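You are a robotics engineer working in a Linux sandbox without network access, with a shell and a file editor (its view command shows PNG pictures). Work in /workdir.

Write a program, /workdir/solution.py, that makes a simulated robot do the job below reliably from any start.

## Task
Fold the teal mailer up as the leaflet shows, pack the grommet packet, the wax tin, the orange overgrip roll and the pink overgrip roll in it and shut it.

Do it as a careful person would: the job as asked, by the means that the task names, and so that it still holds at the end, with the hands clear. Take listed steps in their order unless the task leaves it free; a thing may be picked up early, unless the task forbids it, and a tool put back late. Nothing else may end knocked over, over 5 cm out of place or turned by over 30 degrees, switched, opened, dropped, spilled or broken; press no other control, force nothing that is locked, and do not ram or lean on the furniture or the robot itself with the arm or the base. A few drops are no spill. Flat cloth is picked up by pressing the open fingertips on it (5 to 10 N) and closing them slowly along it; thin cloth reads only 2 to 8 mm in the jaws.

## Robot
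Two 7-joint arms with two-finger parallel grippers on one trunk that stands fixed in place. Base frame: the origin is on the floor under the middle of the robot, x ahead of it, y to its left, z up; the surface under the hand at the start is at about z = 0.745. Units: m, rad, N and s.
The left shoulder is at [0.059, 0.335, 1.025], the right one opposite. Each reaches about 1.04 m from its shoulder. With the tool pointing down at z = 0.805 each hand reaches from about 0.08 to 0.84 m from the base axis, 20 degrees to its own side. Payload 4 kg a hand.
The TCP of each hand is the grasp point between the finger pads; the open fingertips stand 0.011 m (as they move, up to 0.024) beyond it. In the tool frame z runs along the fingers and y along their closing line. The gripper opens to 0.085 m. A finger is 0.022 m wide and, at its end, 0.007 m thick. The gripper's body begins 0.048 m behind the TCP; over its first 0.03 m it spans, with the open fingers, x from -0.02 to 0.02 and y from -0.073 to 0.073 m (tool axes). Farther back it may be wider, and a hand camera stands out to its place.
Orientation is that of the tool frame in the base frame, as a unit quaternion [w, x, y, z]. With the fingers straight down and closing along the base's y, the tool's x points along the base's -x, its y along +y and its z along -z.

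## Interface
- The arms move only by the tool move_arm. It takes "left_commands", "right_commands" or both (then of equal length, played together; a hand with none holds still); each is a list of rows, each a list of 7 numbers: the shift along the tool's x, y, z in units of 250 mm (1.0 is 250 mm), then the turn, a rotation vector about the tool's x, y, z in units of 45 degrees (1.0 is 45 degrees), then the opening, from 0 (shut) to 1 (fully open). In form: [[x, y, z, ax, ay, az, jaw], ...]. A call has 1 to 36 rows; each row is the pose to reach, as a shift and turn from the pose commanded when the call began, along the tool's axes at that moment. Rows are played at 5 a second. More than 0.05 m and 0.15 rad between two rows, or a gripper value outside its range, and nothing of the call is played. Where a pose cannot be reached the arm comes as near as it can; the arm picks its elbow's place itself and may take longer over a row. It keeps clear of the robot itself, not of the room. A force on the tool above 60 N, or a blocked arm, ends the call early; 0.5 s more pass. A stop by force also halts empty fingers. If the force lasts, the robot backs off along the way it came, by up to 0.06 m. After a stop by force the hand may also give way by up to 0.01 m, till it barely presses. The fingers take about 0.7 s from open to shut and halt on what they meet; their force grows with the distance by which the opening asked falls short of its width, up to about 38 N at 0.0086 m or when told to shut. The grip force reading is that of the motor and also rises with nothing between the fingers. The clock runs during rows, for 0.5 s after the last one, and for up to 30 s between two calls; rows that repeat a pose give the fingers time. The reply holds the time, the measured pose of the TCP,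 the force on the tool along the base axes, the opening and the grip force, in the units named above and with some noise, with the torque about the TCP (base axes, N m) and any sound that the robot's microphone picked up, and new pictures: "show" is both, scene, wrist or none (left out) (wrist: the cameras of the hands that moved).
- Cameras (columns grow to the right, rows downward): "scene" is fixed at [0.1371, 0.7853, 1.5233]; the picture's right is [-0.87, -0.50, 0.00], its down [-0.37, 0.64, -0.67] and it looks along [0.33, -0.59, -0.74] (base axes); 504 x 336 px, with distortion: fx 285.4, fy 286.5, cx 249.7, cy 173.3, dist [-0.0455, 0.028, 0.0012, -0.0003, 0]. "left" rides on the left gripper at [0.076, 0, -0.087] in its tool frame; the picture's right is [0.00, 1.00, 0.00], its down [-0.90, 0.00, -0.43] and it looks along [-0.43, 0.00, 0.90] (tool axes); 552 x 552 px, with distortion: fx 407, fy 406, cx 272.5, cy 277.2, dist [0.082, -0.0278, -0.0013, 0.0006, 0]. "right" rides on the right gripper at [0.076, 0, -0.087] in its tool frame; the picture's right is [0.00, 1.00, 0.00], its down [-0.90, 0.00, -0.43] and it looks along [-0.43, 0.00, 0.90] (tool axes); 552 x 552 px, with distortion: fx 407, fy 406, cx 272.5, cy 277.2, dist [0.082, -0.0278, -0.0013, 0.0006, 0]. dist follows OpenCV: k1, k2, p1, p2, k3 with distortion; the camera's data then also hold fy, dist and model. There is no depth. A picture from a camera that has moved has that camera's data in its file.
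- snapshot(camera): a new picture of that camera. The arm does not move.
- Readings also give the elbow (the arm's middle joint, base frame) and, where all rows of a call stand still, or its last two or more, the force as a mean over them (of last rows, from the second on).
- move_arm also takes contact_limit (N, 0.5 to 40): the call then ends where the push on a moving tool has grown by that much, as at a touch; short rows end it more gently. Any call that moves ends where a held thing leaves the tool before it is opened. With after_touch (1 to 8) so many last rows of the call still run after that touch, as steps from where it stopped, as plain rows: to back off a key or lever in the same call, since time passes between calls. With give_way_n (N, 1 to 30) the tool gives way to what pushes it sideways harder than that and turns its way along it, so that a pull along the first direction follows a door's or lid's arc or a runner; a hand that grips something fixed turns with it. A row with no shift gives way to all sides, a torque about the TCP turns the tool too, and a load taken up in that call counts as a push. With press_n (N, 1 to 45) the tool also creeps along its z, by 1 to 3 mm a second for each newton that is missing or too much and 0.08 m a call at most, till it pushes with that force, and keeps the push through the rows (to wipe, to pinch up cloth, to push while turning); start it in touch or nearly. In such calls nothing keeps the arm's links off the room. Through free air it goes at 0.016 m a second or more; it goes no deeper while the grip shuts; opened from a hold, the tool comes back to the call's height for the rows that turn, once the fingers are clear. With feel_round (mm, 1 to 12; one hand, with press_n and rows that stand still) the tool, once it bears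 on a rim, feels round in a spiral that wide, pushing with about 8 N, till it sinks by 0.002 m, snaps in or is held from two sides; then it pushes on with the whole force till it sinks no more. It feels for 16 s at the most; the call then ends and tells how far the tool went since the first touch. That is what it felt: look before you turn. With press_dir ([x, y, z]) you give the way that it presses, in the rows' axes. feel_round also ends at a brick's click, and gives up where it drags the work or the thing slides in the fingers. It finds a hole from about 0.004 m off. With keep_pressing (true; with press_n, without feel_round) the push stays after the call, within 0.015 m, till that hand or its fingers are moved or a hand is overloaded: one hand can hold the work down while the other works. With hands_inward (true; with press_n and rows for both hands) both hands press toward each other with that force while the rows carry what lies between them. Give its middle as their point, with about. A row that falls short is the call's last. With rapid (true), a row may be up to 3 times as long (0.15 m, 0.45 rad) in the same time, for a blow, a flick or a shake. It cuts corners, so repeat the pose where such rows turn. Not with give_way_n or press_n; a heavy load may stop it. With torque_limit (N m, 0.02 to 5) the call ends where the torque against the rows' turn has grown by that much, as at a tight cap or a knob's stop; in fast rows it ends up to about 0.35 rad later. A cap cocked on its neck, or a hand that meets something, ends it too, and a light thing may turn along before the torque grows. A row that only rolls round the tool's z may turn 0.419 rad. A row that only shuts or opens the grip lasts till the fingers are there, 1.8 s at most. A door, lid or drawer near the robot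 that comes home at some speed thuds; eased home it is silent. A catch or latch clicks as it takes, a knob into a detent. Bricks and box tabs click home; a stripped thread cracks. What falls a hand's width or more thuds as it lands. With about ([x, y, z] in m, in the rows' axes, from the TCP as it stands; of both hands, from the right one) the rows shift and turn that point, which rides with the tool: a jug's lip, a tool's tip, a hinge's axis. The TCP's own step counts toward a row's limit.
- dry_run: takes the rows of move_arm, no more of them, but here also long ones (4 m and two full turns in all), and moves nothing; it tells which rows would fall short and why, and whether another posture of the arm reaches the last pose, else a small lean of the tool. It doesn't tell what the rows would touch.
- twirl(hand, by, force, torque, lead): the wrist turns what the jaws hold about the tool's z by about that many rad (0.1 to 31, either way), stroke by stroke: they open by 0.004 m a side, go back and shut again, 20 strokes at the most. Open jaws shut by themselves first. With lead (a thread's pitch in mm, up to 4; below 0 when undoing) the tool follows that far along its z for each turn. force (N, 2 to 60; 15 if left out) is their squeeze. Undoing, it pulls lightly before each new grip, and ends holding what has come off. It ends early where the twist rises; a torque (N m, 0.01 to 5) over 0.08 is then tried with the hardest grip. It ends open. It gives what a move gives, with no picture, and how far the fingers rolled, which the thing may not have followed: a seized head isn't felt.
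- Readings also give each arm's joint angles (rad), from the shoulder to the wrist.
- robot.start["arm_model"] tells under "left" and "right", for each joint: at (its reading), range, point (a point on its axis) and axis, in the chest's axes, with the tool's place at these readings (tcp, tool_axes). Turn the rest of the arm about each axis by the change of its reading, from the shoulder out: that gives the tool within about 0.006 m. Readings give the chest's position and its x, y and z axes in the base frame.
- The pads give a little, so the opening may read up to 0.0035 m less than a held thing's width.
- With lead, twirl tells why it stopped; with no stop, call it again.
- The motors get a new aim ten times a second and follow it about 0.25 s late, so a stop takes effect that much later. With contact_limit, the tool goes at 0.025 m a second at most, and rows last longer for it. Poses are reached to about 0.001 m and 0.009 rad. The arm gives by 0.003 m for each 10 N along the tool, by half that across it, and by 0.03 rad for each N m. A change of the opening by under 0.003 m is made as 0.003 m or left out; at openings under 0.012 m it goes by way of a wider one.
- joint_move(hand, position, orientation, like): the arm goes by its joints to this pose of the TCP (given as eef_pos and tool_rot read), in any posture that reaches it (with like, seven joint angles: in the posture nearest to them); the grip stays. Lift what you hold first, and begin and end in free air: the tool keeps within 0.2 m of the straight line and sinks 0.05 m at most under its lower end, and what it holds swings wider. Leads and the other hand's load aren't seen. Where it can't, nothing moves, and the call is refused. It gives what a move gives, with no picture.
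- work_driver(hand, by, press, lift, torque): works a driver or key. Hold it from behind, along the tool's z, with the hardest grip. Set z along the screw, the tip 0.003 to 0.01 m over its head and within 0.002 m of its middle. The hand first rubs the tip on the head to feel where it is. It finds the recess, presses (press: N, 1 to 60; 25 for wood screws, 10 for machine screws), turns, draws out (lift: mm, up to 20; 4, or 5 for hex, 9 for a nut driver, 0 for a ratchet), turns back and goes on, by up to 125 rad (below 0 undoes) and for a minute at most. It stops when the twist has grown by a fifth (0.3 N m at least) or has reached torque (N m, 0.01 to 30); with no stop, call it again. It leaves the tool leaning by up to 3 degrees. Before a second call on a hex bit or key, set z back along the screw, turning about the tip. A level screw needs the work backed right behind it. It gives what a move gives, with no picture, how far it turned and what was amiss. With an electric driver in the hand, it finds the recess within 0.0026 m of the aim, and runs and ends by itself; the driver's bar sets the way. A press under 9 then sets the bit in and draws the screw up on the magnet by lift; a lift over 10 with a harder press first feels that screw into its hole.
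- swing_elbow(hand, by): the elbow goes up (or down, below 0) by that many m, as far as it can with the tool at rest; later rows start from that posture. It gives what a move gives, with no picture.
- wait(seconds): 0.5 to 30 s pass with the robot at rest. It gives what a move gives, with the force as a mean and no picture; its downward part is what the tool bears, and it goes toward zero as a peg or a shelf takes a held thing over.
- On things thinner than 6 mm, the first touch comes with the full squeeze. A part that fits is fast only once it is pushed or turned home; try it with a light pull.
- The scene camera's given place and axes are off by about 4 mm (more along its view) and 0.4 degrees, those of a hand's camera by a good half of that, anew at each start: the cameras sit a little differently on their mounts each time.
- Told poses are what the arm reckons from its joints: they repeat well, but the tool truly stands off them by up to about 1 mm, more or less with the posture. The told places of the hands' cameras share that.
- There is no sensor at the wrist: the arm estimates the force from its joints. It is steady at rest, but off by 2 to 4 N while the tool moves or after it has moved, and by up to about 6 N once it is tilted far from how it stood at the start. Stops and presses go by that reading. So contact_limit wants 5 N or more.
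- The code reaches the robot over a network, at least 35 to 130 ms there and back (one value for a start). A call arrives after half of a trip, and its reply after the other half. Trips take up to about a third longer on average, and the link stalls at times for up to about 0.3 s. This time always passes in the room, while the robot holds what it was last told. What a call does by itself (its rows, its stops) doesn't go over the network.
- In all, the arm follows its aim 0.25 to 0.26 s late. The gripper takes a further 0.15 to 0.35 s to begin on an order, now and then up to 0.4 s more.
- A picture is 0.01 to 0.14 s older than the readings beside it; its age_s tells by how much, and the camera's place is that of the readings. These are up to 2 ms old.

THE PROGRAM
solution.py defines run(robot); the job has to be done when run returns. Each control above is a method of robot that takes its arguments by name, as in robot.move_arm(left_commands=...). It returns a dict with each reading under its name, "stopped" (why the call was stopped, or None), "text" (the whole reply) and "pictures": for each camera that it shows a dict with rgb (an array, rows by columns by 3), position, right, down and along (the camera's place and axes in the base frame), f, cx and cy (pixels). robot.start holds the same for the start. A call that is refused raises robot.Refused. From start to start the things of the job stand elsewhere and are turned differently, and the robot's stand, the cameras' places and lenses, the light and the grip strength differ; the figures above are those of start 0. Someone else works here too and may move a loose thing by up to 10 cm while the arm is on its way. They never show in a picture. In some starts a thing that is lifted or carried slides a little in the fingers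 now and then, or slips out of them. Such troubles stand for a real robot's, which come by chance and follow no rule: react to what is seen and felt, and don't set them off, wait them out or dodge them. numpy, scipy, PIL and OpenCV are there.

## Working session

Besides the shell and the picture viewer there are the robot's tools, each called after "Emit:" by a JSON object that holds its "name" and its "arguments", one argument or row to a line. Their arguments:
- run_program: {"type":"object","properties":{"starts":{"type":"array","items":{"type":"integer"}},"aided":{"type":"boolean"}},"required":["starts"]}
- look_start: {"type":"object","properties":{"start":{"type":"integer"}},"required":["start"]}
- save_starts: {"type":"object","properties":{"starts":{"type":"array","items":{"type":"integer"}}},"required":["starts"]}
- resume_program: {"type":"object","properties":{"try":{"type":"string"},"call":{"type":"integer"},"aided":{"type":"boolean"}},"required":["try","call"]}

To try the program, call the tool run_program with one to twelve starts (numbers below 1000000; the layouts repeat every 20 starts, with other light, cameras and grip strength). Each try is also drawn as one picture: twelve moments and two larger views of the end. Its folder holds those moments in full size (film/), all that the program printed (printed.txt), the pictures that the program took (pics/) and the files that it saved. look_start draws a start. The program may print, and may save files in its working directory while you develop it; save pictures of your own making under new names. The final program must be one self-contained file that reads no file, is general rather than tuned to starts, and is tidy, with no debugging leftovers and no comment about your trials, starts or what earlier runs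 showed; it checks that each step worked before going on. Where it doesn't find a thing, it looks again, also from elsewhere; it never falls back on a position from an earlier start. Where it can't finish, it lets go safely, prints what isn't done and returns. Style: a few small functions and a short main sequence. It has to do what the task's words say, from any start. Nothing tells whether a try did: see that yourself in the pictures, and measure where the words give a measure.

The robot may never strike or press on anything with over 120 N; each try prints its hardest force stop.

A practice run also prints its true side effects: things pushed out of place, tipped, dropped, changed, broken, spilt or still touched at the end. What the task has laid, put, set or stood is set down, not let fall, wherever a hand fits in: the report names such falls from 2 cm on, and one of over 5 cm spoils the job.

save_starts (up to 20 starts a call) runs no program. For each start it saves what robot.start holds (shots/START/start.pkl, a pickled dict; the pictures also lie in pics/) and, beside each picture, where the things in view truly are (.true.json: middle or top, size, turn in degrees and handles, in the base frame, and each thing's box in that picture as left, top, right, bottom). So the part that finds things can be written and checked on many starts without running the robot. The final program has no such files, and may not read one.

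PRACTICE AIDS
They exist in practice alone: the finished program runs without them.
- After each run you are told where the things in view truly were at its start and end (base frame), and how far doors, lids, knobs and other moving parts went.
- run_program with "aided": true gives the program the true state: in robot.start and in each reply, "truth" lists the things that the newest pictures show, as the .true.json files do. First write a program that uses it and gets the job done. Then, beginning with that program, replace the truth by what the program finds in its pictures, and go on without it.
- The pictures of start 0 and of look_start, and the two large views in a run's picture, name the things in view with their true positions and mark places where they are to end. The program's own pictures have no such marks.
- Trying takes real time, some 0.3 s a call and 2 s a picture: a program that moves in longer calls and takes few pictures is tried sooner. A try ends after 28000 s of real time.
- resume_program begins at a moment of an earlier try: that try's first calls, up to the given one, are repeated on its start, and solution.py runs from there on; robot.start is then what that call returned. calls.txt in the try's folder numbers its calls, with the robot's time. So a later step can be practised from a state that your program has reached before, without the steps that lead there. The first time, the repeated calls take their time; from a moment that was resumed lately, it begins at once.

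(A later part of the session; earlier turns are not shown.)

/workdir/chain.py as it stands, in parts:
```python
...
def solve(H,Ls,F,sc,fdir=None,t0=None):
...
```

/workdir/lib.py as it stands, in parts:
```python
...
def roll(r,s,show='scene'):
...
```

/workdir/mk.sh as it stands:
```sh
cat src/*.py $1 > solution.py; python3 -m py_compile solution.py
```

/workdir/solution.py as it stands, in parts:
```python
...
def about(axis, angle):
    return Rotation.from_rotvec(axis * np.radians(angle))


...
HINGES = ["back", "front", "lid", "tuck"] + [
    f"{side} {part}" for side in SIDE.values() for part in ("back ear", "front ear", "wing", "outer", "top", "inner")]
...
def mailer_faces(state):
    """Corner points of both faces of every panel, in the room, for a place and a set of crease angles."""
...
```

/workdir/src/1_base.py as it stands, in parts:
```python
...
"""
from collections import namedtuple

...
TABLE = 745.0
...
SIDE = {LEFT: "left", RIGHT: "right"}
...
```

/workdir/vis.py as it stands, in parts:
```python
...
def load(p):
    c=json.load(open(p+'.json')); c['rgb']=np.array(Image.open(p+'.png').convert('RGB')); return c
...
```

```bash
cd /workdir && cat kin.py; cat col.py; cat dev_survey.py; cat vis.py; cat lg; ls shots/0 shots/0/pics; python3 -c "
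import json
print(json.dumps(json.load(open('shots/0/pics/000_scene.true.json')))[:5000])"
```

```text
import numpy as np,pickle
from scipy.spatial.transform import Rotation as Rot
S=pickle.load(open('/workdir/shots/0/start.pkl','rb'))
def rm(a,t):
    K=np.array([[0,-a[2],a[1]],[a[2],0,-a[0]],[-a[1],a[0],0]]); return np.eye(3)+np.sin(t)*K+(1-np.cos(t))*K@K
class Arm:
    def __init__(s,h):
        m=S['arm_model'][h]; c=np.array(S['chest position']); s.h=h
        s.q0=np.array(m['at']); s.lim=np.array(m['range']); s.P=np.array(m['point'])+c; s.A=np.array(m['axis']); s.A/=np.linalg.norm(s.A,axis=1)[:,None]
        s.t=np.array(m['tcp'])+c; s.R=Rot.from_matrix(np.array(m['tool_axes']).T).as_matrix()
    def fk(s,q):
        R=np.eye(3); t=np.zeros(3); P=[];A=[]
        for i in range(7):
            P.append(R@s.P[i]+t); A.append(R@s.A[i]); r=rm(s.A[i],q[i]-s.q0[i]); t=t+R@(s.P[i]-r@s.P[i]); R=R@r
        return R@s.t+t,R@s.R,np.array(P),np.array(A)
    def ik(s,q,p,R,n=40,gain=0.15):
        q=q.copy(); mid=s.lim.mean(1); half=(s.lim[:,1]-s.lim[:,0])/2
        for it in range(n):
            t,Rt,P,A=s.fk(q); e=np.r_[p-t,0.3*Rot.from_matrix(R@Rt.T).as_rotvec()]
            if it>3 and np.linalg.norm(e)<1e-4: break
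            J=np.vstack([np.cross(A,t-P).T,0.3*A.T]); W=np.ones(7)
            for k in range(2):
                Jw=J*W; Ji=Jw.T@np.linalg.inv(Jw@Jw.T+1e-4*np.eye(6)); dq=Ji@e
                if it<3:
                    u=(q-mid)/half; dq+=(np.eye(7)-Ji@Jw)@(-gain*np.sign(u)*np.clip(np.abs(u)-0.75,0,1)*4*W)
                out=((q+dq<s.lim[:,0])|(q+dq>s.lim[:,1]))
                if not out.any(): break
                W[out]=1e-3
            q=np.clip(q+dq*min(1,0.3/np.abs(dq).max()),s.lim[:,0],s.lim[:,1])
        t,Rt,P,A=s.fk(q); return q,np.linalg.norm(p-t),Rot.from_matrix(R@Rt.T).magnitude()
    def follow(s,q,p,R):
        t,Rt,_,_=s.fk(q); r=Rot.from_matrix(Rt.T@R).as_rotvec(); n=int(max(np.linalg.norm(p-t)/0.04,np.linalg.norm(r)/0.15))+1; w=0
        for k in range(1,n+1):
            q,e,a=s.ik(q,t+(p-t)*k/n,Rt@Rot.from_rotvec(r*k/n).as_matrix()); w=max(w,e+0.3*a)
        return q,w
ARM={h:Arm(h) for h in('left','right')}
if __name__=='__main__':
    a=ARM['left']
    for q,p,r in (([-0.253,0.281,-0.482,1.7,0.086,1.269,2.562],[0.4236,0.2725,1.0068],[-0.044,-0.165,0.985,-0.007]),([-0.023,0.539,-0.447,1.897,0.22,0.843,2.276],[0.4233,0.2019,0.8568],[-0.049,-0.166,0.985,-0.006])):
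        print(a.fk(np.array(q))[0],p); print(a.follow(a.q0,np.array(p),Rot.from_quat(r[1:]+r[:1]).as_matrix()),q)
import numpy as np
from scipy.spatial.transform import Rotation as Rot
from scipy.spatial import cKDTree
from lib import aim,sd,cd,ext,unit
from kin import ARM
def prism(poly,x0,x1,d=4):
    P=np.array(poly,float); out=[]
    for a,b in zip(P,np.roll(P,-1,0)):
        n=int(np.linalg.norm(b-a)/d)+1; out+= [a+(b-a)*k/n for k in range(n)]
    E=np.array(out); pts=[np.c_[np.full(len(E),x),E] for x in np.linspace(x0,x1,int((x1-x0)/d)+2)]
    G=np.stack(np.meshgrid(np.arange(P[:,0].min(),P[:,0].max(),d),np.arange(P[:,1].min(),P[:,1].max(),d)),-1).reshape(-1,2); G=G[sdf(P,G)<0]
    return np.vstack(pts+[np.c_[np.full(len(G),x),G] for x in(x0,x1)])
def sdf(P,Q):
    d=np.full(len(Q),1e9); ins=np.zeros(len(Q),bool)
    for a,b in zip(P,np.roll(P,-1,0)):
        e=b-a; t=np.clip((Q-a)@e/(e@e),0,1); d=np.minimum(d,np.linalg.norm(Q-a-t[:,None]*e,axis=1))
        if a[1]!=b[1]: ins^=((a[1]>Q[:,1])!=(b[1]>Q[:,1]))&(Q[:,0]<a[0]+(Q[:,1]-a[1])*e[0]/e[1])
    return np.where(ins,-d,d)
def rect(a,b,c,d): return [(a,c),(b,c),(b,d),(a,d)]
def cyl(r,h0,h1,d=7):
    a=np.arange(0,2*np.pi,d/r); return np.vstack([np.c_[r*np.cos(a),r*np.sin(a),0*a+h] for h in np.arange(h0,h1,d)])
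_c={}
def grip(jaw):
    jaw=round(jaw,2)
    if jaw in _c: return _c[jaw]
    g=jaw*42.5; s=(ext(jaw)-ext(0))*1000; k=62+13*np.sqrt(jaw); kh=86+(103+13-86)*jaw**0.7+s
    m=lambda P:np.vstack([P,P*[1,-1,1]])
    parts={'pad':m(prism(rect(g,g+6.5,0,37),-11,11,2.5)),'back':m(prism(rect(g+6.5,g+12.5,6,41),-10,10,3)),
     'link':m(prism([(g+1,38),(g+14,40),(g+30,44),(k,kh-3),(k-3,kh+6),(40,104+s),(8,80+s)],-14,14)),
     'link2':m(prism([(g*.7+2,60+s/2),(g*.7+18,60+s/2),(k-20,kh),(20,105+s),(2,85+s)],-19.5,19.5,5)),
     'palm':prism([(-20,72+s),(20,72+s),(42,104+s),(38,125+s),(-38,125+s),(-42,104+s)],-16,16,5),
     'body':cyl(38,125+s,168+s),'box':prism(rect(-16,16,106+s,143+s),-55,-30,6),
     'cam':np.vstack([prism(rect(-16,16,108+s,141+s),62,99,6),prism(rect(-5,5,130+s,152+s),36,62,6)]),
     'wrist':np.vstack([cyl(46,168+s,380+s,9),prism(rect(-46,46,168+s,200+s),0,80,8)])}
    _c[jaw]={n:P*[1,1,-1] for n,P in parts.items()}; return _c[jaw]
def hand(tip,R,jaw): return {n:R.apply(P)+tip for n,P in grip(jaw).items()}
EAR=[(0,2.5),(58,2.5),(62,6.5),(62,44.5),(37,58.5),(0,60.5)]
WING=[(0,2),(18.6,8.5),(30.6,23.5),(42.6,41.5),(53,59),(53,104),(0,122.5)]
def panels(B=0,F=0,L=0,K=0,**a):
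    """name -> (origin, u, v, polygon); mid-plane"""
    X=np.array([1.,0,0]);Y=np.array([0,1.,0]);Z=np.array([0,0,1.]); o={}
    o['base']=(Z*1.5,X,Y,rect(-103,103,-66.5,66.5))
    d=lambda e,t:e*cd(t)+Z*sd(t); n=lambda e,t:-e*sd(t)+Z*cd(t)
    pb=Y*66.5+Z*1.5; pf=-Y*66.5+Z*1.5; pl=pb+63*d(Y,B); pk=pl+129.5*d(Y,B+L)
    o['B']=(pb,X,d(Y,B),rect(-100,100,0,63)); o['F']=(pf,X,d(-Y,F),rect(-100,100,0,61.5))
    o['L']=(pl,X,d(Y,B+L),rect(-92.4,92.4,0,129.5)); o['K']=(pk,X,d(Y,B+L+K),[(-87.4,0),(87.4,0),(87.4,40),(81,51),(68,56.5),(-68,56.5),(-81,51),(-87.4,40)])
    for k,s in(('l',-1),('r',1)):
        g=lambda q:a.get(k+q,a.get(q,0)); e=s*X
        o[k+'be']=(pb+100*e,e*cd(g('be'))+n(Y,B)*sd(g('be')),d(Y,B),EAR); o[k+'fe']=(pf+100*e,e*cd(g('fe'))+n(-Y,F)*sd(g('fe')),d(-Y,F),EAR)
        o[k+'W']=(pl+92.4*e,e*cd(g('W'))+n(Y,B+L)*sd(g('W')),d(Y,B+L),WING)
        po=103.2*e+1.5*Z; pt=po+63.1*d(e,g('O')); pi=pt+6.7*d(e,g('O')+g('T'))
        o[k+'O']=(po,d(e,g('O')),Y,rect(0,63.1,-67.5,67.5)); o[k+'T']=(pt,d(e,g('O')+g('T')),Y,rect(0,6.7,-64,64))
        o[k+'I']=(pi,d(e,g('O')+g('T')+g('I')),Y,[(0,-63.5),(61.5,-60),(61.5,60),(0,63.5)])
    return o
def gaps(H,P,lim=12):
    out=[]
    for hn,Q in H.items():
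        z=Q[:,2].min()
        if z<lim: out.append((z,hn,'table'))
        for pn,(o,u,v,poly) in P.items():
            if pn=='base' and hn in('pad','back'): continue
            D=Q-o; w=D@np.cross(u,v); m=np.abs(w)<lim+2
            if not m.any(): continue
            s=sdf(np.array(poly,float),np.c_[D[m]@u,D[m]@v]); g=np.hypot(np.maximum(s,0),np.maximum(np.abs(w[m])-1.5,0)).min()
            if (s<0).any() and w[m][s<0].min()<-1.5 and w[m][s<0].max()>1.5 and g<1: g=max(s[np.abs(w[m])<3].min(),-min(-w[m][s<0].min(),w[m][s<0].max()))
            if g<lim: out.append((g,hn,pn))
    return sorted(out)
def fmt(G): return ' '.join('%s-%s:%.0f'%(a,b,g) for g,a,b in G)
def between(H1,H2):
    t=cKDTree(np.vstack(list(H2.values()))); return min((t.query(Q)[0].min(),n) for n,Q in H1.items())
def lean(az,el,roll=0):
    """hand lies from the tip toward azimuth az (deg from +X, ccw), elevation el; roll 0: camera on top"""
    d=np.array([cd(el)*cd(az),cd(el)*sd(az),sd(el)]); up=np.array([-sd(el)*cd(az),-sd(el)*sd(az),cd(el)])
    return aim(-d,up)*Rot.from_euler('z',roll,degrees=True)
import json
LAY=[];LEAF=[]
for i in range(20):
    T={}
    for c in ['scene','left','right']:
        for t in json.load(open(f'/workdir/shots/{i}/pics/000_{c}.true.json'))['things']: T[t['name']]=t
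    m=T['teal mailer']; LAY.append((*m['centre'][:2],m['yaw'])); LEAF.append(T.get('mailer leaflet'))
def reach(h,W,lay,q=None,shift=(0,0)):
    x,y,yaw=lay; Rb=Rot.from_euler('z',yaw,degrees=True); a=ARM[h]; q=a.q0 if q is None else q; E=[];Q=[]
    for tip,R,jaw in W:
        Rw=Rb*R; p=np.array([x+shift[0],y+shift[1],.745])+Rb.apply(np.array(tip)/1000)-Rw.apply([0,0,ext(jaw)])
        q,w=a.follow(q,p,Rw.as_matrix()); E.append(w); Q.append(q)
    return np.array(E),np.array(Q)
def reach_all(h,W,shift=(0,0),lays=(0,2,7,8,11,13,17,18)):
    a=ARM[h]
    for i in lays:
        E,Q=reach(h,W,LAY[i],shift=shift); m=np.minimum(Q-a.lim[:,0],a.lim[:,1]-Q)
        print(i,LAY[i],'err',{k:round(e*1000) for k,e in enumerate(E) if e>0.002},'margin',m.min(0).round(2))
def tilt(ax,ay,xdir):
    """hand leans by ax deg toward +X and ay deg toward +Y"""
    return aim([-np.tan(np.radians(ax)),-np.tan(np.radians(ay)),-1],xdir)
def leaflet(H,foot):
    return min(((foot-Q[:,1])*sd(54)+Q[:,2]*cd(54)).min() for Q in H.values())
from lib import tilt,lean,low
import pickle
def run(robot):
    rig=Rig(robot); out=[]
    V=[(viewing([0,90,0],540,tilt(0,-4)),viewing([400,20,0],520,tilt(0,-4))),
       (viewing([0,60,0],430,tilt(-30,-8,X)),viewing([0,60,0],480,tilt(35,-12))),
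       (viewing([0,60,0],450,tilt(-22,-14)),viewing([0,60,0],450,tilt(25,-5,-X))),
       (viewing([0,0,40],400,tilt(-25,-14)),viewing([400,0,0],300,tilt(0,0)))]
    for i,(a,b) in enumerate(V):
        if i==0:
            rig.reset(RIGHT,b); rig.reset(LEFT,a)
        rig.together({LEFT:[a,a,a],RIGHT:[b,b,b]},step=40,turn=8)
        for c in('left','right'):
            o=robot.snapshot(camera=c); out.append((c,o['pictures'][c],o.get('truth')))
        print(i,rig.reply['time'],[rig.reply[h+'_joint angles'] for h in('left','right')])
    pickle.dump(out,open('views.pkl','wb'))
import json,numpy as np,cv2
from PIL import Image
def load(p):
    c=json.load(open(p+'.json')); c['rgb']=np.array(Image.open(p+'.png').convert('RGB')); return c
def proj(c,P):
    d=np.asarray(P,float)-c['position']; z=d@np.array(c['along']); x=d@np.array(c['right'])/z; y=d@np.array(c['down'])/z
    k1,k2,p1,p2,k3=c['dist']; r=x*x+y*y; g=1+k1*r+k2*r*r+k3*r**3
    u=c['f']*(x*g+2*p1*x*y+p2*(r+2*x*x))+c['cx']; v=c['fy']*(y*g+p1*(r+2*y*y)+2*p2*x*y)+c['cy']
    bad=(z<=0)|(r>1.6); return np.stack([np.where(bad,-99,u),np.where(bad,-99,v)],-1)
def ortho(c,o,yaw,xr,yr,res,z=0.748):
    X,Y=np.meshgrid(np.arange(xr[0],xr[1],res),np.arange(yr[1],yr[0],-res)); a=np.radians(yaw)
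    P=np.stack([o[0]+(X*np.cos(a)-Y*np.sin(a))/1000,o[1]+(X*np.sin(a)+Y*np.cos(a))/1000,0*X+z],-1)
    uv=proj(c,P).astype(np.float32); return cv2.remap(c['rgb'],uv[...,0],uv[...,1],cv2.INTER_CUBIC)
#!/bin/sh
d=$(ls -d /workdir/runs/*|tail -1); cat ${2:-$d}/log.txt | sed -e 's/\([0-9]\)\. /\1 /g; s/\.\]/]/g; s/  */ /g; s/\[ /[/g; s/ \]/]/g; s/, 0\.74[67]\]//; s/TRUE //; s/ a0\.[0-9]//' | awk '/^#/{printf "\n%s",$0;next}{printf " %s",$0}' | grep -v -e ' near ' -e ' table ' | sed -e "s/ \(${X:-zzz}\)=[-0-9.]*//g" | tail -${1:-40} | cut -c1-230; echo
shots/0:
pics
start.pkl

shots/0/pics:
000_left.json
000_left.png
000_left.true.json
000_right.json
000_right.png
000_right.true.json
000_scene.json
000_scene.png
000_scene.true.json
{"time_s": 0.0, "things": [{"name": "teal mailer", "centre": [0.356, 0.292, 0.746], "size": [0.206, 0.133, 0.003], "yaw": -71.0, "tilt": 0, "foot_top_z": [0.745, 0.748], "box": [239, 184, 289, 242]}, {"name": "grommet packet", "centre": [0.403, -0.127, 0.765], "size": [0.04, 0.06, 0.022], "yaw": -50.0, "tilt": 0, "foot_top_z": [0.754, 0.776], "box": [294, 124, 311, 136]}, {"name": "teal mailer inside", "top": [0.36, 0.293, 0.748], "size": [0.162, 0.106], "yaw": -71.0}, {"name": "wax tin", "centre": [0.453, -0.195, 0.764], "size": [0.049, 0.049, 0.021], "yaw": -54.0, "tilt": 0, "foot_top_z": [0.754, 0.775], "box": [292, 113, 303, 123]}, {"name": "orange overgrip roll", "centre": [0.322, -0.187, 0.767], "size": [0.044, 0.044, 0.026], "yaw": -54.0, "tilt": 0, "foot_top_z": [0.754, 0.78], "box": [320, 122, 332, 134]}, {"name": "pink overgrip roll", "centre": [0.372, -0.254, 0.767], "size": [0.044, 0.044, 0.026], "yaw": -34.0, "tilt": 0, "foot_top_z": [0.754, 0.78], "box": [314, 111, 326, 122]}, {"name": "order board", "centre": [0.389, -0.19, 0.749], "size":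 [0.17, 0.2, 0.009], "yaw": -54.0, "tilt": 0, "foot_top_z": [0.745, 0.754], "box": [284, 112, 339, 142]}, {"name": "teal mailer right outer wall", "centre": [0.4, 0.164, 0.746], "moves": "turns", "axis": [-0.95, -0.32, 0.0], "pivot": [0.39, 0.194, 0.746], "now": 0.0, "shut_open": [90.0, 0.0], "box": [251, 171, 290, 189]}, {"name": "teal mailer right wall top", "centre": [0.411, 0.131, 0.746], "moves": "turns", "axis": [-0.95, -0.32, 0.0], "pivot": [0.41, 0.134, 0.746], "now": 0.0, "shut_open": [90.0, 0.0], "box": [255, 170, 290, 176]}, {"name": "teal mailer right back ear", "centre": [0.49, 0.2, 0.746], "handles": [[0.494, 0.176, 0.746]], "moves": "turns", "axis": [-0.95, -0.32, 0.0], "pivot": [0.482, 0.229, 0.746], "now": 0.0, "shut_open": [90.0, 0.0], "box": [234, 170, 253, 184]}, {"name": "teal mailer right inner wall", "centre": [0.422, 0.098, 0.746], "handles": [[0.43, 0.076, 0.746]], "moves": "turns", "axis": [-0.95, -0.32, 0.0], "pivot": [0.412, 0.128, 0.746], "now": 0.0, "shut_open": [90.0, 0.0], "box": [256, 158, 290, 174]}, {"name": "teal mailer right front ear", "centre": [0.307, 0.137, 0.746], "handles": [[0.319, 0.115, 0.746]], "moves": "turns", "axis": [-0.95, -0.32, 0.0], "pivot": [0.295, 0.165, 0.746], "now": -0.0, "shut_open": [90.0, 0.0], "box": [290, 177, 306, 192]}, {"name": "teal mailer back wall", "centre": [0.449, 0.323, 0.746], "moves": "turns", "axis": [0.32, -0.95, 0.0], "pivot": [0.419, 0.313, 0.746], "now": -0.0, "shut_open": [90.0, 0.0], "box": [219, 182, 251, 235]}, {"name": "teal mailer right lid wing", "centre": [0.579, 0.246, 0.746], "handles": [[0.6, 0.229, 0.746]], "moves": "turns", "axis": [-0.95, -0.32, 0.0], "pivot": [0.568, 0.267, 0.746], "now": 0.0, "shut_open": [90.0, 0.0], "box": [200, 169, 233, 184]}, {"name": "teal mailer front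 wall", "centre": [0.264, 0.26, 0.746], "moves": "turns", "axis": [-0.32, 0.95, 0.0], "pivot": [0.293, 0.27, 0.746], "now": 0.0, "shut_open": [90.0, 0.0], "box": [283, 190, 307, 245]}, {"name": "teal mailer lid", "centre": [0.54, 0.355, 0.746], "moves": "turns", "axis": [0.32, -0.95, 0.0], "pivot": [0.479, 0.334, 0.746], "now": 0.0, "shut_open": [90.0, 0.0], "box": [180, 178, 233, 229]}]}
```

View /workdir/start0/pics/000_scene.png

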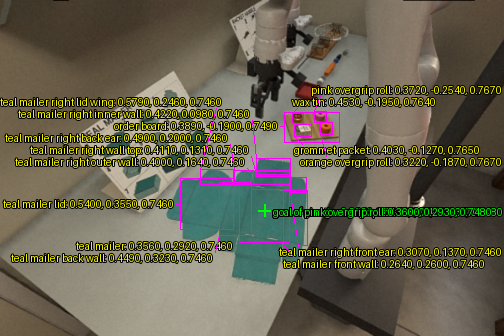

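```bash
cd /workdir && python3 tab.py; ls runs/043_start14 runs/043_start14/pics runs/037_start11 | head -80; ls runs/037_start11/pics | wc -l; ls v
```

```text
0 [0.356, 0.292, 0.746] [0.206, 0.133, 0.003] -71.0 | board [0.389, -0.19, 0.749] -54.0
     [('grom', [0.403, -0.127], -50.0), ('wax ', [0.453, -0.195], -54.0), ('oran', [0.322, -0.187], -54.0), ('pink', [0.372, -0.254], -34.0)]
1 [0.409, 0.299, 0.746] [0.206, 0.133, 0.003] -81.0 | board [0.487, -0.172, 0.749] 159.0
     [('grom', [0.509, -0.232], 163.0), ('wax ', [0.431, -0.201], 159.0), ('oran', [0.545, -0.139], 159.0), ('pink', [0.467, -0.108], 179.0)]
2 [0.363, 0.178, 0.746] [0.206, 0.133, 0.003] -99.0 | board [0.481, -0.151, 0.749] 179.0
     [('grom', [0.522, -0.2], -177.0), ('wax ', [0.438, -0.198], 179.0), ('oran', [0.524, -0.1], 179.0), ('pink', [0.44, -0.098], -161.0)]
3 [0.358, 0.216, 0.746] [0.206, 0.133, 0.003] -75.0 | board [0.404, -0.193, 0.749] 71.0
     [('grom', [0.345, -0.217], 75.0), ('wax ', [0.373, -0.138], 71.0), ('oran', [0.439, -0.25], 71.0), ('pink', [0.467, -0.171], 91.0)]
4 [0.362, 0.25, 0.746] [0.206, 0.133, 0.003] -81.0 | board [0.345, -0.239, 0.749] -8.0
     [('grom', [0.311, -0.186], -4.0), ('wax ', [0.394, -0.198], -8.0), ('oran', [0.297, -0.285], -8.0), ('pink', [0.38, -0.297], 12.0)]
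5 [0.362, 0.158, 0.746] [0.206, 0.133, 0.003] -78.0 | board [0.474, -0.239, 0.749] -22.0
     [('grom', [0.454, -0.179], -18.0), ('wax ', [0.531, -0.21], -22.0), ('oran', [0.416, -0.271], -22.0), ('pink', [0.494, -0.303], -2.0)]
6 [0.414, 0.23, 0.746] [0.206, 0.133, 0.003] -68.0 | board None None
     [('grom', [0.429, -0.111], -58.0), ('wax ', [0.469, -0.185], -62.0), ('oran', [0.341, -0.158], -62.0), ('pink', [0.381, -0.232], -42.0)]
7 [0.459, 0.258, 0.746] [0.206, 0.133, 0.003] -84.0 | board [0.426, -0.082, 0.749] 83.0
     [('grom', [0.373, -0.117], 87.0), ('wax ', [0.384, -0.034], 83.0), ('oran', [0.472, -0.13], 83.0), ('pink', [0.483, -0.046], 103.0)]
8 [0.361, 0.313, 0.746] [0.206, 0.133, 0.003] -85.0 | board [0.362, -0.17, 0.749] -138.0
     [('grom', [0.426, -0.178], -134.0), ('wax ', [0.363, -0.234], -138.0), ('oran', [0.359, -0.104], -138.0), ('pink', [0.296, -0.16], -118.0)]
9 [0.361, 0.22, 0.746] [0.206, 0.133, 0.003] -90.0 | board [0.361, -0.233, 0.749] -162.0
     [('grom', [0.416, -0.265], -158.0), ('wax ', [0.337, -0.292], -162.0), ('oran', [0.385, -0.17], -162.0), ('pink', [0.305, -0.197], -142.0)]
10 [0.416, 0.162, 0.746] [0.206, 0.133, 0.003] -86.0 | board [0.425, -0.29, 0.749] -117.0
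     [('grom', [0.487, -0.274], -113.0), ('wax ', [0.449, -0.349], -117.0), ('oran', [0.397, -0.229], -117.0), ('pink', [0.36, -0.304], -97.0)]
11 [0.457, 0.202, 0.746] [0.206, 0.133, 0.003] -92.0 | board [0.485, -0.185, 0.749] -3.0
     [('grom', [0.446, -0.135], 1.0), ('wax ', [0.529, -0.139], -3.0), ('oran', [0.441, -0.235], -3.0), ('pink', [0.525, -0.239], 17.0)]
12 [0.365, 0.259, 0.746] [0.206, 0.133, 0.003] -80.0 | board [0.472, -0.09, 0.749] 96.0
     [('grom', [0.429, -0.137], 100.0), ('wax ', [0.419, -0.053], 96.0), ('oran', [0.528, -0.126], 96.0), ('pink', [0.519, -0.042], 116.0)]
13 [0.365, 0.25, 0.746] [0.206, 0.133, 0.003] -101.0 | board [0.47, -0.153, 0.749] 4.0
     [('grom', [0.425, -0.108], 8.0), ('wax ', [0.509, -0.102], 4.0), ('oran', [0.431, -0.208], 4.0), ('pink', [0.515, -0.202], 24.0)]
14 [0.359, 0.202, 0.746] [0.206, 0.133, 0.003] -91.0 | board [0.324, -0.154, 0.749] -103.0
     [('grom', [0.38, -0.124], -99.0), ('wax ', [0.361, -0.205], -103.0), ('oran', [0.282, -0.101], -103.0), ('pink', [0.263, -0.183], -83.0)]
15 [0.361, 0.266, 0.746] [0.206, 0.133, 0.003] -93.0 | board [0.451, -0.127, 0.749] 94.0
     [('grom', [0.406, -0.172], 98.0), ('wax ', [0.401, -0.089], 94.0), ('oran', [0.506, -0.166], 94.0), ('pink', [0.501, -0.082], 114.0)]
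16 [0.357, 0.196, 0.746] [0.206, 0.133, 0.003] -90.0 | board [0.352, -0.175, 0.749] -7.0
     [('grom', [0.316, -0.123], -3.0), ('wax ', [0.4, -0.133], -7.0), ('oran', [0.305, -0.222], -7.0), ('pink', [0.388, -0.232], 13.0)]
17 [0.366, 0.119, 0.746] [0.206, 0.133, 0.003] -108.0 | board [0.477, -0.273, 0.749] -158.0
     [('grom', [0.534, -0.302], -154.0), ('wax ', [0.456, -0.333], -158.0), ('oran', [0.497, -0.209], -158.0), ('pink', [0.419, -0.24], -138.0)]
18 [0.457, 0.237, 0.746] [0.206, 0.133, 0.003] -79.0 | board [0.585, -0.136, 0.749] 177.0
     [('grom', [0.624, -0.186], -179.0), ('wax ', [0.54, -0.181], 177.0), ('oran', [0.63, -0.086], 177.0), ('pink', [0.546, -0.081], -163.0)]
19 [0.457, 0.238, 0.746] [0.206, 0.133, 0.003] -96.0 | board [0.455, -0.164, 0.749] 9.0
     [('grom', [0.406, -0.124], 13.0), ('wax ', [0.489, -0.11], 9.0), ('oran', [0.422, -0.222], 9.0), ('pink', [0.505, -0.209], 29.0)]
teal mailer None
grommet packet None
teal mailer inside None
wax tin None
orange overgrip roll None
pink overgrip roll None
order board None
teal mailer right outer wall (17, array([135.2,  -0.3, 103.3,  -0.2,   0. ,   0. ,  90. ,   0. ]), array([0.3, 0.8, 0.3, 0.7, 0. , 0. , 0. , 0. ]))
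teal mailer right wall top (9, array([170. ,  -0.2, 166.4,  -0.4,   0. ,   0. ,  90. ,   0. ]), array([0.4, 1.1, 0.4, 0.9, 0. , 0. , 0. , 0. ]))
teal mailer right back ear (18, array([130. ,  96.5, 100.1,  98.6, 154.6,  92.5,  90. ,   0. ]), array([0.6, 0.8, 0.7, 0.6, 0.7, 0.9, 0. , 0. ]))
teal mailer right inner wall (6, array([ 2.042e+02, -5.000e-01,  1.730e+02, -2.000e-01,  2.276e+02,
       -2.000e-01,  9.000e+01,  0.000e+00]), array([0.5, 1.3, 0.4, 1.1, 0.5, 1.3, 0. , 0. ]))
teal mailer right front ear (3, array([130.4, -96.7, 100.4, -98.9, 155. , -92.5,  90. ,   0. ]), array([0.4, 0.9, 0.4, 0.7, 0.6, 0.9, 0. , 0. ]))
teal mailer back wall (20, array([ 0.3, 98.2,  0.3, 66.5,  0. ,  0. , 90. ,  0. ]), array([0.7, 0.2, 0.5, 0.4, 0. , 0. , 0. , 0. ]))
teal mailer right lid wing (16, array([116. , 196. ,  92.3, 192.6, 138.3, 210. ,  90. ,   0. ]), array([1.1, 0.8, 1. , 0.6, 1.1, 0.9, 0. , 0. ]))
teal mailer front wall (8, array([ -0.1, -97.7,   0.2, -66.7,   0. ,   0. ,  90. ,   0. ]), array([0.5, 0.2, 0.2, 0.4, 0. , 0. , 0. , 0. ]))
teal mailer lid (20, array([  0.3, 194.4,   0.2, 129.5,   0. ,   0. ,  90. ,   0. ]), array([1. , 0.4, 0.8, 0.3, 0. , 0. , 0. , 0. ]))
teal mailer left back ear (14, array([-129.4,   96.9,  -99.5,   99. , -154.1,   92.9,   90. ,    0. ]), array([0.6, 0.7, 0.6, 0.4, 0.6, 0.8, 0. , 0. ]))
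teal mailer left lid wing (12, array([-115. ,  196.2,  -91.6,  192.9, -137.6,  210.7,   90. ,    0. ]), array([0.8, 0.6, 1. , 0.5, 0.9, 0.6, 0. , 0. ]))
teal mailer left outer wall (9, array([-134.8,    0.2, -103.1,    0.2,    0. ,    0. ,   90. ,    0. ]), array([0.4, 0.7, 0.3, 0.7, 0. , 0. , 0. , 0. ]))
teal mailer left wall top (6, array([-169.8,    0.4, -166.2,    0.2,    0. ,    0. ,   90. ,    0. ]), array([0.5, 1.1, 0.4, 1. , 0. , 0. , 0. , 0. ]))
teal mailer left inner wall (2, array([-2.037e+02,  3.000e-01, -1.729e+02,  0.000e+00, -2.268e+02,
        1.000e-01,  9.000e+01,  0.000e+00]), array([0.3, 1.1, 0.1, 1.1, 0.3, 1.6, 0. , 0. ]))
teal mailer tuck flap (11, array([  0.5, 287.1,   0.4, 259. ,   0.6, 307.1,  90. ,   0. ]), array([1.5, 0.4, 1.5, 0.3, 1.6, 0.5, 0. , 0. ]))
red scrap tray None
teal mailer left front ear (4, array([-129.8,  -96.7, -100.1,  -98.6, -154.6,  -92.7,   90. ,    0. ]), array([0.6, 0.9, 0.3, 0.7, 0.5, 1.1, 0. , 0. ]))
mailer leaflet None
runs/037_start11:
calls.txt
film
film.png
log.txt
pics
printed.txt
solution.py

runs/043_start14:
calls.txt
film
film.png
pics
printed.txt
solution.py
views.pkl

runs/043_start14/pics:
000_left.json
000_left.png
000_right.json
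000_right.png
000_scene.json
000_scene.png
004_left.json
004_left.png
005_right.json
005_right.png
008_left.json
008_left.png
009_right.json
009_right.png
011_left.json
011_left.png
012_right.json
012_right.png
015_left.json
015_left.png
016_right.json
016_right.png
28
a.png
b.png
sc0.png
sc1.png
```

```bash
cd /workdir && python3 -c "
import pickle,numpy as np,cv2
rows=[]
for s in (0,2,5,8):
    V=pickle.load(open(f'runs/043_start{s}/views.pkl','rb'))
    rows.append(np.hstack([cv2.resize(V[i][1]['rgb'],(368,368),interpolation=cv2.INTER_AREA) for i in (0,1,2,5)]))
cv2.imwrite('v/a.png',np.vstack(rows)[...,::-1])
print({k:(v if k!='rgb' else v.shape) for k,v in V[0][1].items()})
print(V[0][2] if not isinstance(V[0][2],list) else V[0][2][:2])
"

```

```text
{'position': array([0.3444, 0.2199, 1.2584]), 'right': array([-0.001 ,  1.    , -0.0019]), 'down': array([0.8683, 0.0018, 0.496 ]), 'along': array([ 0.496 , -0.0012, -0.8683]), 'f': 407.0, 'cx': 272.5, 'cy': 277.2, 'fy': 406.0, 'dist': array([ 0.082 , -0.0278, -0.0013,  0.0006,  0.    ]), 'model': 'radial', 'age_s': 0.031, 'rgb': (552, 552, 3)}
[{'name': 'teal mailer', 'centre': [0.361, 0.313, 0.746], 'size': [0.206, 0.133, 0.003], 'yaw': -85.0, 'tilt': 0, 'foot_top_z': [0.745, 0.748]}, {'name': 'grommet packet', 'centre': [0.426, -0.178, 0.765], 'size': [0.04, 0.06, 0.022], 'yaw': -134.0, 'tilt': 0, 'foot_top_z': [0.754, 0.776]}]
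```

View /workdir/v/a.png

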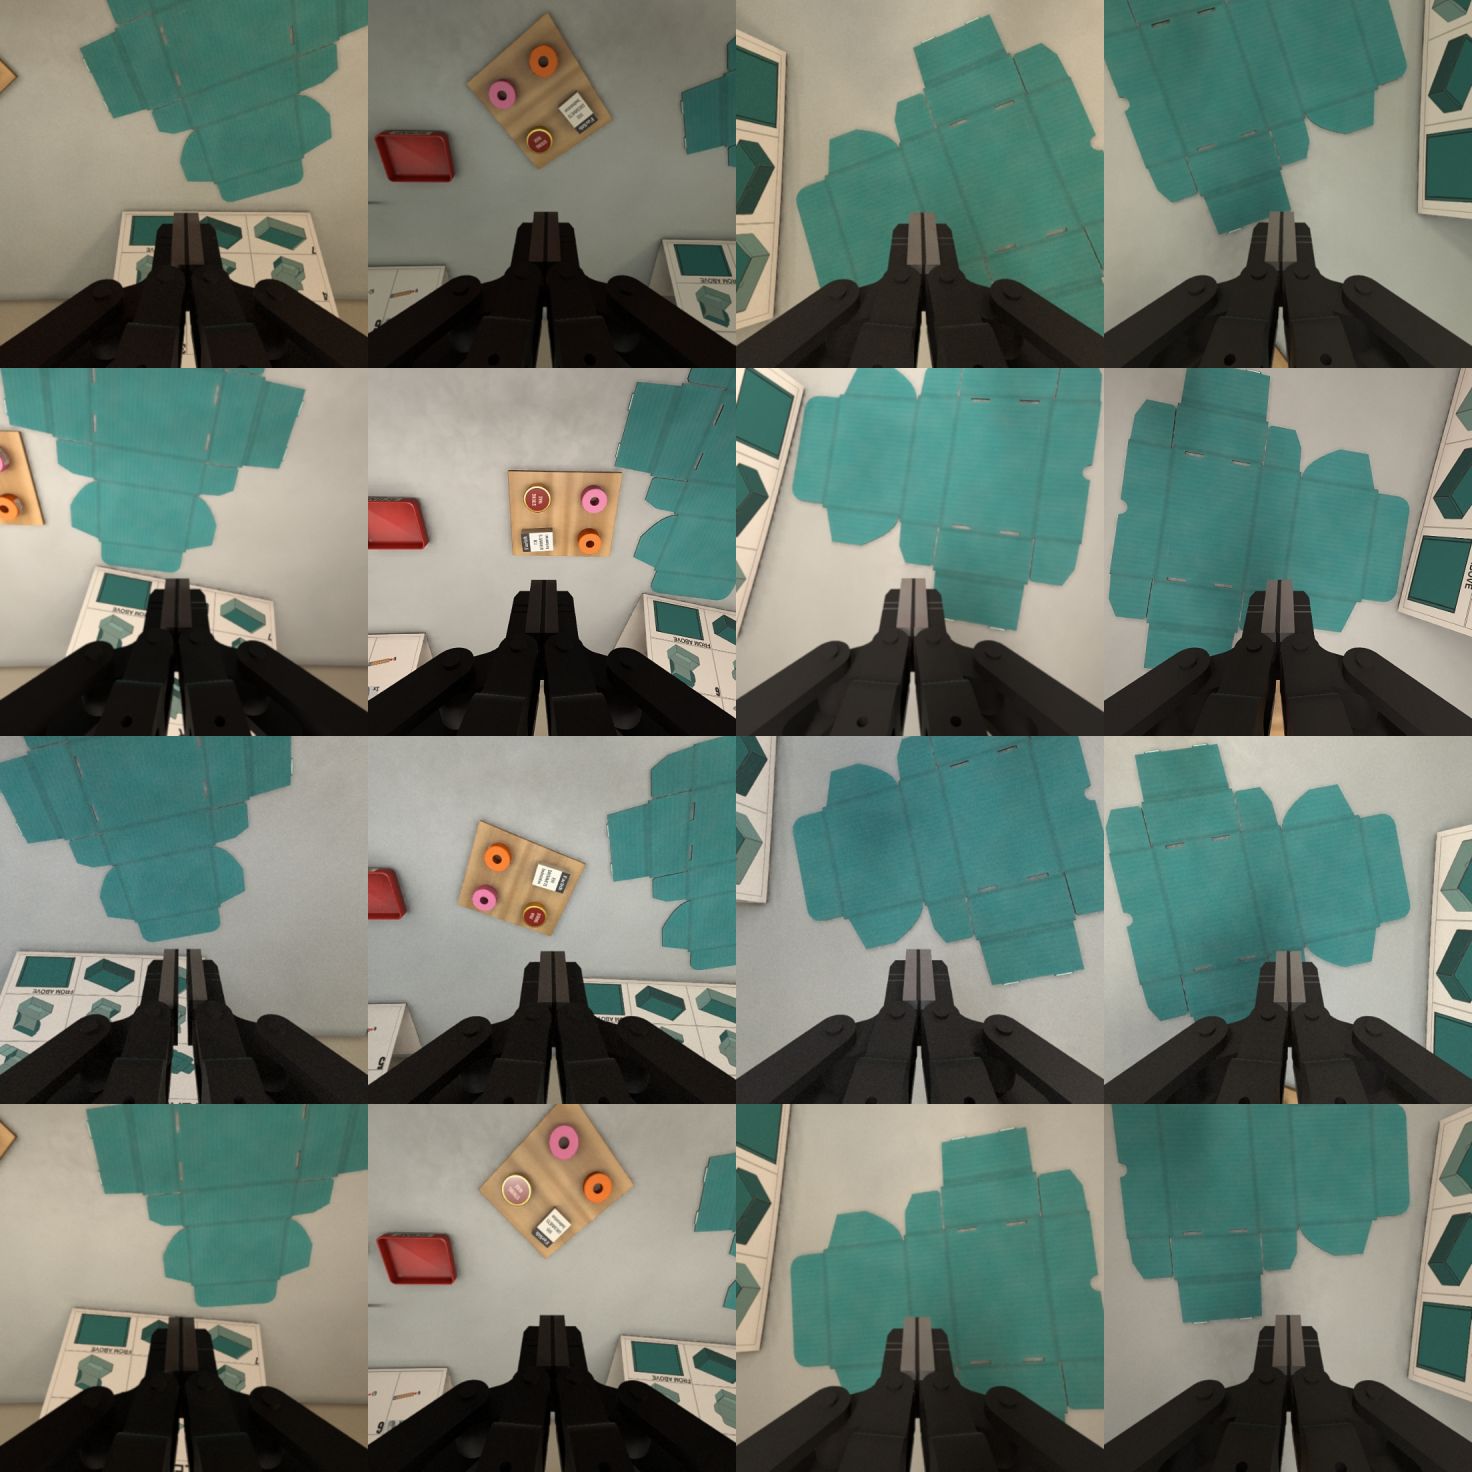

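```bash
cd /workdir && cat > src/3_vision.py <<'EOF'
# ---------------------------------------------------------------- seeing the mailer

MOUNTS = {f"{camera} camera {k}": spread for camera in SIDE.values() for k, spread in enumerate((2, 2, 3, .25, .25, .25))}
FLAT = dict.fromkeys(HINGES + list(MOUNTS), 0.0) | {"x": 410.0, "y": 220.0, "yaw": -90.0}
PLACE = {"x": 40, "y": 40, "yaw": 15}


def edge_weights():
    """The matrix that turns the faces' corners into points all along their edges."""
    faces, rows, first = mailer_faces(FLAT), [], 0
    corners = np.eye(sum(map(len, faces)))
    for face in faces:
        for a, b in zip(range(len(face)), np.roll(range(len(face)), 1)):
            parts = np.linspace(0, 1, int(np.linalg.norm(face[a] - face[b]) / 7) + 3)[1:-1]
            rows += [corners[first + a] * part + corners[first + b] * (1 - part) for part in parts]
        first += len(face)
    return np.array(rows)


EDGES = edge_weights()


def disc(radius):
    return cv2.getStructuringElement(cv2.MORPH_ELLIPSE, (2 * radius + 1,) * 2)


def edge_distance(mask):
    """Each pixel's distance from the mask's edge, negative inside. Narrow slits don't count."""
    mask = cv2.morphologyEx(mask.astype(np.uint8), cv2.MORPH_CLOSE, disc(3))
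    outside, inside = (cv2.distanceTransform(m, cv2.DIST_L2, 5) for m in (1 - mask, mask))
    return cv2.GaussianBlur(np.clip(np.where(mask, 0.5 - inside, outside - 0.5), -300, 300), (0, 0), 0.8)


def sample(image, pixels):
    return map_coordinates(image, pixels[:, ::-1].T, order=1)


class Picture:
    """A picture freed of its distortion, with its teal part and the part that is not hidden by black grippers."""

    def __init__(self, camera, data):
        self.camera = camera
        self.place = 1000 * np.array(data["position"]) - TABLE * Z
        self.axes = np.array([data["right"], data["down"], data["along"]])
        self.lens = np.array([[data["f"], 0, data["cx"]], [0, data["fy"], data["cy"]], [0, 0, 1]])
        self.rgb = cv2.GaussianBlur(cv2.undistort(np.float32(data["rgb"]), self.lens, np.array(data["dist"])), (0, 0), 0.7)
        red, green, blue = np.moveaxis(self.rgb + 6, 2, 0)
        self.teal = cv2.morphologyEx(np.uint8(green + blue > 2.85 * red), cv2.MORPH_OPEN, disc(1)) > 0
        dark = cv2.morphologyEx(np.uint8((self.rgb.max(2) < 62) & ~self.teal), cv2.MORPH_OPEN, disc(2))
        dark[[0, -1]] = dark[:, [0, -1]] = 1
        self.clear = cv2.dilate(dark, disc(8)) == 0
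        self.distance = edge_distance(self.teal)

    def mounted(self, state):
        """The camera's true place and axes."""
        error = [state.get(f"{self.camera} camera {k}", 0.0) for k in range(6)]
        return self.place + error[:3] @ self.axes, Rotation.from_rotvec(np.radians(error[3:])).as_matrix() @ self.axes

    def pixels(self, state, points):
        place, axes = self.mounted(state)
        seen = (points - place) @ (self.lens @ axes).T
        return seen[:, :2] / np.maximum(seen[:, 2:], 20)

    def points(self, state, pixels, height):
        """Where the pixels' rays meet the level plane of that height."""
        place, axes = self.mounted(state)
        rays = np.column_stack([pixels, np.ones(len(pixels))]) @ np.linalg.inv(self.lens @ axes).T
        return place + rays * (height - place[2]) / np.minimum(rays[:, 2:], -1e-3)

    def shadow(self, state, faces):
        """The part of the picture that the faces cover."""
        mask = np.zeros(self.teal.shape, np.uint8)
        corners = np.int32(np.round(16 * self.pixels(state, np.vstack(faces))))
        for face in np.split(corners, np.cumsum([len(face) for face in faces])[:-1]):
            cv2.fillPoly(mask, [face], 1, shift=4)
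        return mask > 0

    def outline(self, state, faces):
        """The edge points that are seen on the mailer's outline, and how far inside of it they lie."""
        pixels = self.pixels(state, EDGES @ np.vstack(faces))
        depth = sample(edge_distance(self.shadow(state, faces)), pixels) + 0.45
        chosen = (depth > -0.7) & (sample(np.float32(self.clear), pixels) > 0.99)
        return EDGES[chosen], depth[chosen]


def misses(state, pictures, outlines):
    """By how many pixels each point of the outlines misses the edge of the teal."""
    corners = np.vstack(mailer_faces(state))
    return np.concatenate([sample(picture.distance, picture.pixels(state, edges @ corners)) - depth
                           for picture, (edges, depth) in zip(pictures, outlines)])


def agreement(state, pictures):
    """The part of the mailer's outline that is found in the pictures."""
    faces = mailer_faces(state)
    miss = misses(state, pictures, [picture.outline(state, faces) for picture in pictures])
    return np.sum(np.abs(miss) < 2) / max(len(miss), 50)


def cover(state, pictures):
    """How much more teal than else the mailer would cover in the pictures."""
    faces = mailer_faces(state)
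    return sum(2 * p.teal[seen].sum() - seen.sum() for p in pictures for seen in [p.shadow(state, faces) & p.clear])


def fit(state, pictures, spreads):
    """The nearby state that fits the pictures best. spreads names what may change, and by about how much."""
    def changed(change):
        return state | {name: state[name] + spreads[name] * c for name, c in zip(spreads, change)}
    change, each = np.zeros(len(spreads)), np.eye(len(spreads))
    for tolerance in (20, 14, 10, 7, 5, 3.5, 2.5, 2, 1.5, 1.5):
        guess = changed(change)
        outlines = [picture.outline(guess, mailer_faces(guess)) for picture in pictures]
        miss = misses(guess, pictures, outlines)
        slopes = np.array([(misses(changed(change + 0.01 * one), pictures, outlines) - miss) / 0.01 for one in each])
        weighted = slopes / (1 + (miss / tolerance) ** 2) ** 2 / tolerance ** 2
        change -= np.linalg.solve(weighted @ slopes.T + each, weighted @ miss + change)
    return changed(change)


def search(state, pictures, hinges=()):
    """The state that covers the teal best, of places all round this one and of all angles of the hinges named."""
    for shift, turn in ((50, 15), (20, 6)):
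        state = max((state | {"x": state["x"] + shift * i, "y": state["y"] + shift * j, "yaw": state["yaw"] + turn * k}
                     for i, j, k in product(range(-3, 4), range(-3, 4), range(-2, 3))), key=lambda s: cover(s, pictures))
        for hinge in hinges:
            angles = sorted(range(0, 101, 10), key=lambda angle: abs(angle - state[hinge]))
            state = max((state | {hinge: float(angle)} for angle in angles), key=lambda s: cover(s, pictures))
    return state


EOF
sed -i 's/^from collections import namedtuple/from collections import namedtuple\nfrom itertools import product/' src/1_base.py
sed -i 's/self.state = dict.fromkeys(HINGES + MOUNTS.*/self.state = dict(FLAT)/' src/4_rig.py
sh mk.sh
cat > t3.py <<'EOF'
import pickle,time,sys
from solution import *
np.set_printoptions(precision=2,suppress=True,linewidth=200)
for s in (0,2,5,8,14,17,18):
    V=pickle.load(open(f'runs/043_start{s}/views.pkl','rb'))
    P=[Picture(c,d) for c,d,t in V]
    T=[x for c,d,t in V for x in t if x['name']=='teal mailer'][0]
    t=time.time(); st=search(FLAT,[P[2],P[5]]); t1=time.time()
    a=fit(st,P[:7],PLACE); b=fit(a,P[:7],PLACE|MOUNTS); t2=time.time()
    v=lambda q:np.array([q['x']-T['centre'][0]*1000,q['y']-T['centre'][1]*1000,q['yaw']-T['yaw']])
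    print(s,v(st),v(a),v(b),'%.2f %.2f'%(agreement(a,P[:7]),agreement(b,P[:7])),np.array([b[k] for k in MOUNTS]),'%.1f %.1f'%(t1-t,t2-t1))
    print('    single',*[v(fit(b,[p],PLACE))-v(b) for p in P[:7]])
EOF
python3 t3.py
```

```text
0 [ 4.  8. -4.] [-1.38  1.   -0.01] [-0.33  0.52 -0.09] 0.76 0.96 [-2.45  0.26 -2.46 -0.04 -0.06 -0.07  0.95 -2.01 -2.84  0.15 -0.16 -0.05] 0.8 1.0
    single [-0.69 -0.58  0.14] [1.54 1.21 0.06] [-0.58  0.62 -0.03] [ 0.23 -0.47 -0.04] [-0.02 -0.2  -0.01] [ 0.2   0.15 -0.01] [ 0.98  0.18 -0.07]
2 [-3. -8.  0.] [-0.86 -3.04  0.43] [ 0.27 -0.58  0.51] 0.66 0.97 [ 0.7   1.6  -6.11  0.06 -0.33  0.09  0.62  0.36  3.14  0.08 -0.19  0.04] 0.7 1.0
    single [ 0.32 -0.66  0.06] [0.27 1.38 0.01] [-0.63  0.21 -0.05] [ 0.72 -0.27 -0.05] [-0.03 -0.22 -0.05] [-0.03  0.76 -0.01] [ 0.21  0.2  -0.07]
5 [-2. 12. -3.] [ 0.8  -1.05 -0.05] [ 0.12 -0.15  0.14] 0.86 0.98 [-0.79  0.48 -1.22 -0.02 -0.27  0.1  -1.46 -2.41 -0.53  0.    0.04  0.13] 0.7 0.9
    single [ 0.25 -0.9  -0.03] [ 0.38  0.87 -0.07] [-0.35  0.04 -0.04] [ 1.11 -0.53 -0.01] [-0.09 -0.01 -0.01] [-0.22  0.48 -0.01] [ 0.39  0.45 -0.04]
8 [-1.  7.  1.] [ 0.79 -0.47 -0.25] [ 0.63 -0.01 -0.14] 0.89 0.96 [-1.64  0.29  1.16  0.09 -0.37  0.09 -0.48 -1.72 -0.9   0.33  0.03  0.11] 0.7 0.9
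    single [-0.81 -0.26  0.07] [0.91 0.87 0.03] [-0.28  0.87 -0.1 ] [-0.25 -0.66  0.07] [-0.56 -0.3  -0.04] [ 0.7   0.1  -0.07] [0.33 0.12 0.02]
14 [ 1. -2.  1.] [-1.22 -0.42 -0.41] [-1.34 -0.52 -0.2 ] 0.60 0.95 [ 0.74  3.32 -5.1   0.01  0.01  0.27 -1.09 -0.36 -3.04  0.14  0.01  0.25] 0.8 1.0
    single [-0.13 -0.59 -0.02] [ 0.68  0.95 -0.04] [-0.27  0.03 -0.01] [ 0.52 -1.71  0.01] [-0.02 -0.04 -0.02] [0.01 0.95 0.02] [ 0.21 -0.11  0.03]
17 [-6.  1. -3.] [-2.41 -3.16  0.09] [-1.49 -0.75  0.1 ] 0.64 0.92 [ 2.13  0.22 -3.68  0.45  0.04  0.25  0.11 -0.03 -1.31 -0.01 -0.05  0.07] 0.8 1.1
    single [ 0.2  -0.96  0.1 ] [1.04 2.97 0.03] [-0.46  0.1  -0.03] [-0.33 -1.61  0.05] [-0.01 -0.09  0.01] [-0.02  0.34 -0.06] [ 0.1  -0.01 -0.01]
18 [ 3.  3. -2.] [1.61 2.71 0.12] [-1.55  1.92  0.34] 0.57 0.91 [-0.15 -1.94 -6.98 -0.02 -0.22  0.32  1.41  0.12 -4.58  0.08  0.32 -0.08] 0.9 1.0
    single [ 0.12 -0.87  0.1 ] [1.91 4.39 0.11] [-0.75 -0.91  0.03] [ 0.61  0.59 -0.16] [-0.   -0.06  0.02] [-0.45  0.37 -0.03] [0.39 0.07 0.  ]
```

```bash
cd /workdir && cat > t4.py <<'EOF'
import pickle,time,sys
from solution import *
np.set_printoptions(precision=2,suppress=True,linewidth=200)
acc=[];N=0
Xs,Ys=np.meshgrid(np.arange(-250,250,.4),np.arange(330,-140,-.4))
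for s in (0,2,5,8,14,17,18):
    V=pickle.load(open(f'runs/043_start{s}/views.pkl','rb'))
    P=[Picture(c,d) for c,d,t in V]
    st=search(FLAT,[P[2],P[5]]); a=fit(st,P[:7],PLACE); b=fit(a,P[:7],PLACE|MOUNTS)
    W=about(Z,b['yaw']).apply(np.c_[Xs.ravel(),Ys.ravel(),0*Xs.ravel()+3])+[b['x'],b['y'],0]
    for p in P[2:6]:
        uv=np.float32(p.pixels(b,W)).reshape(*Xs.shape,2)
        im=cv2.remap(p.rgb,uv[...,0],uv[...,1],cv2.INTER_LINEAR); w=cv2.remap(np.float32(p.clear),uv[...,0],uv[...,1],cv2.INTER_LINEAR)
        acc=acc+im*w[...,None] if len(acc) else im*w[...,None]; N=N+w
im=np.uint8(np.clip(acc/np.maximum(N,1e-3)[...,None]*1.3,0,255)); cv2.imwrite('v/b.png',im[...,::-1])
for f in mailer_faces(FLAT|dict(x=0,y=0,yaw=0))[1::2]:
    q=np.c_[(f[:,0]+250)/.4,(330-f[:,1])/.4]; cv2.polylines(im,[np.int32(q*16)],True,(255,0,0),1,cv2.LINE_AA,4)
cv2.imwrite('v/a.png',im[...,::-1])
EOF
python3 t4.py
```

```text
(no output)
```

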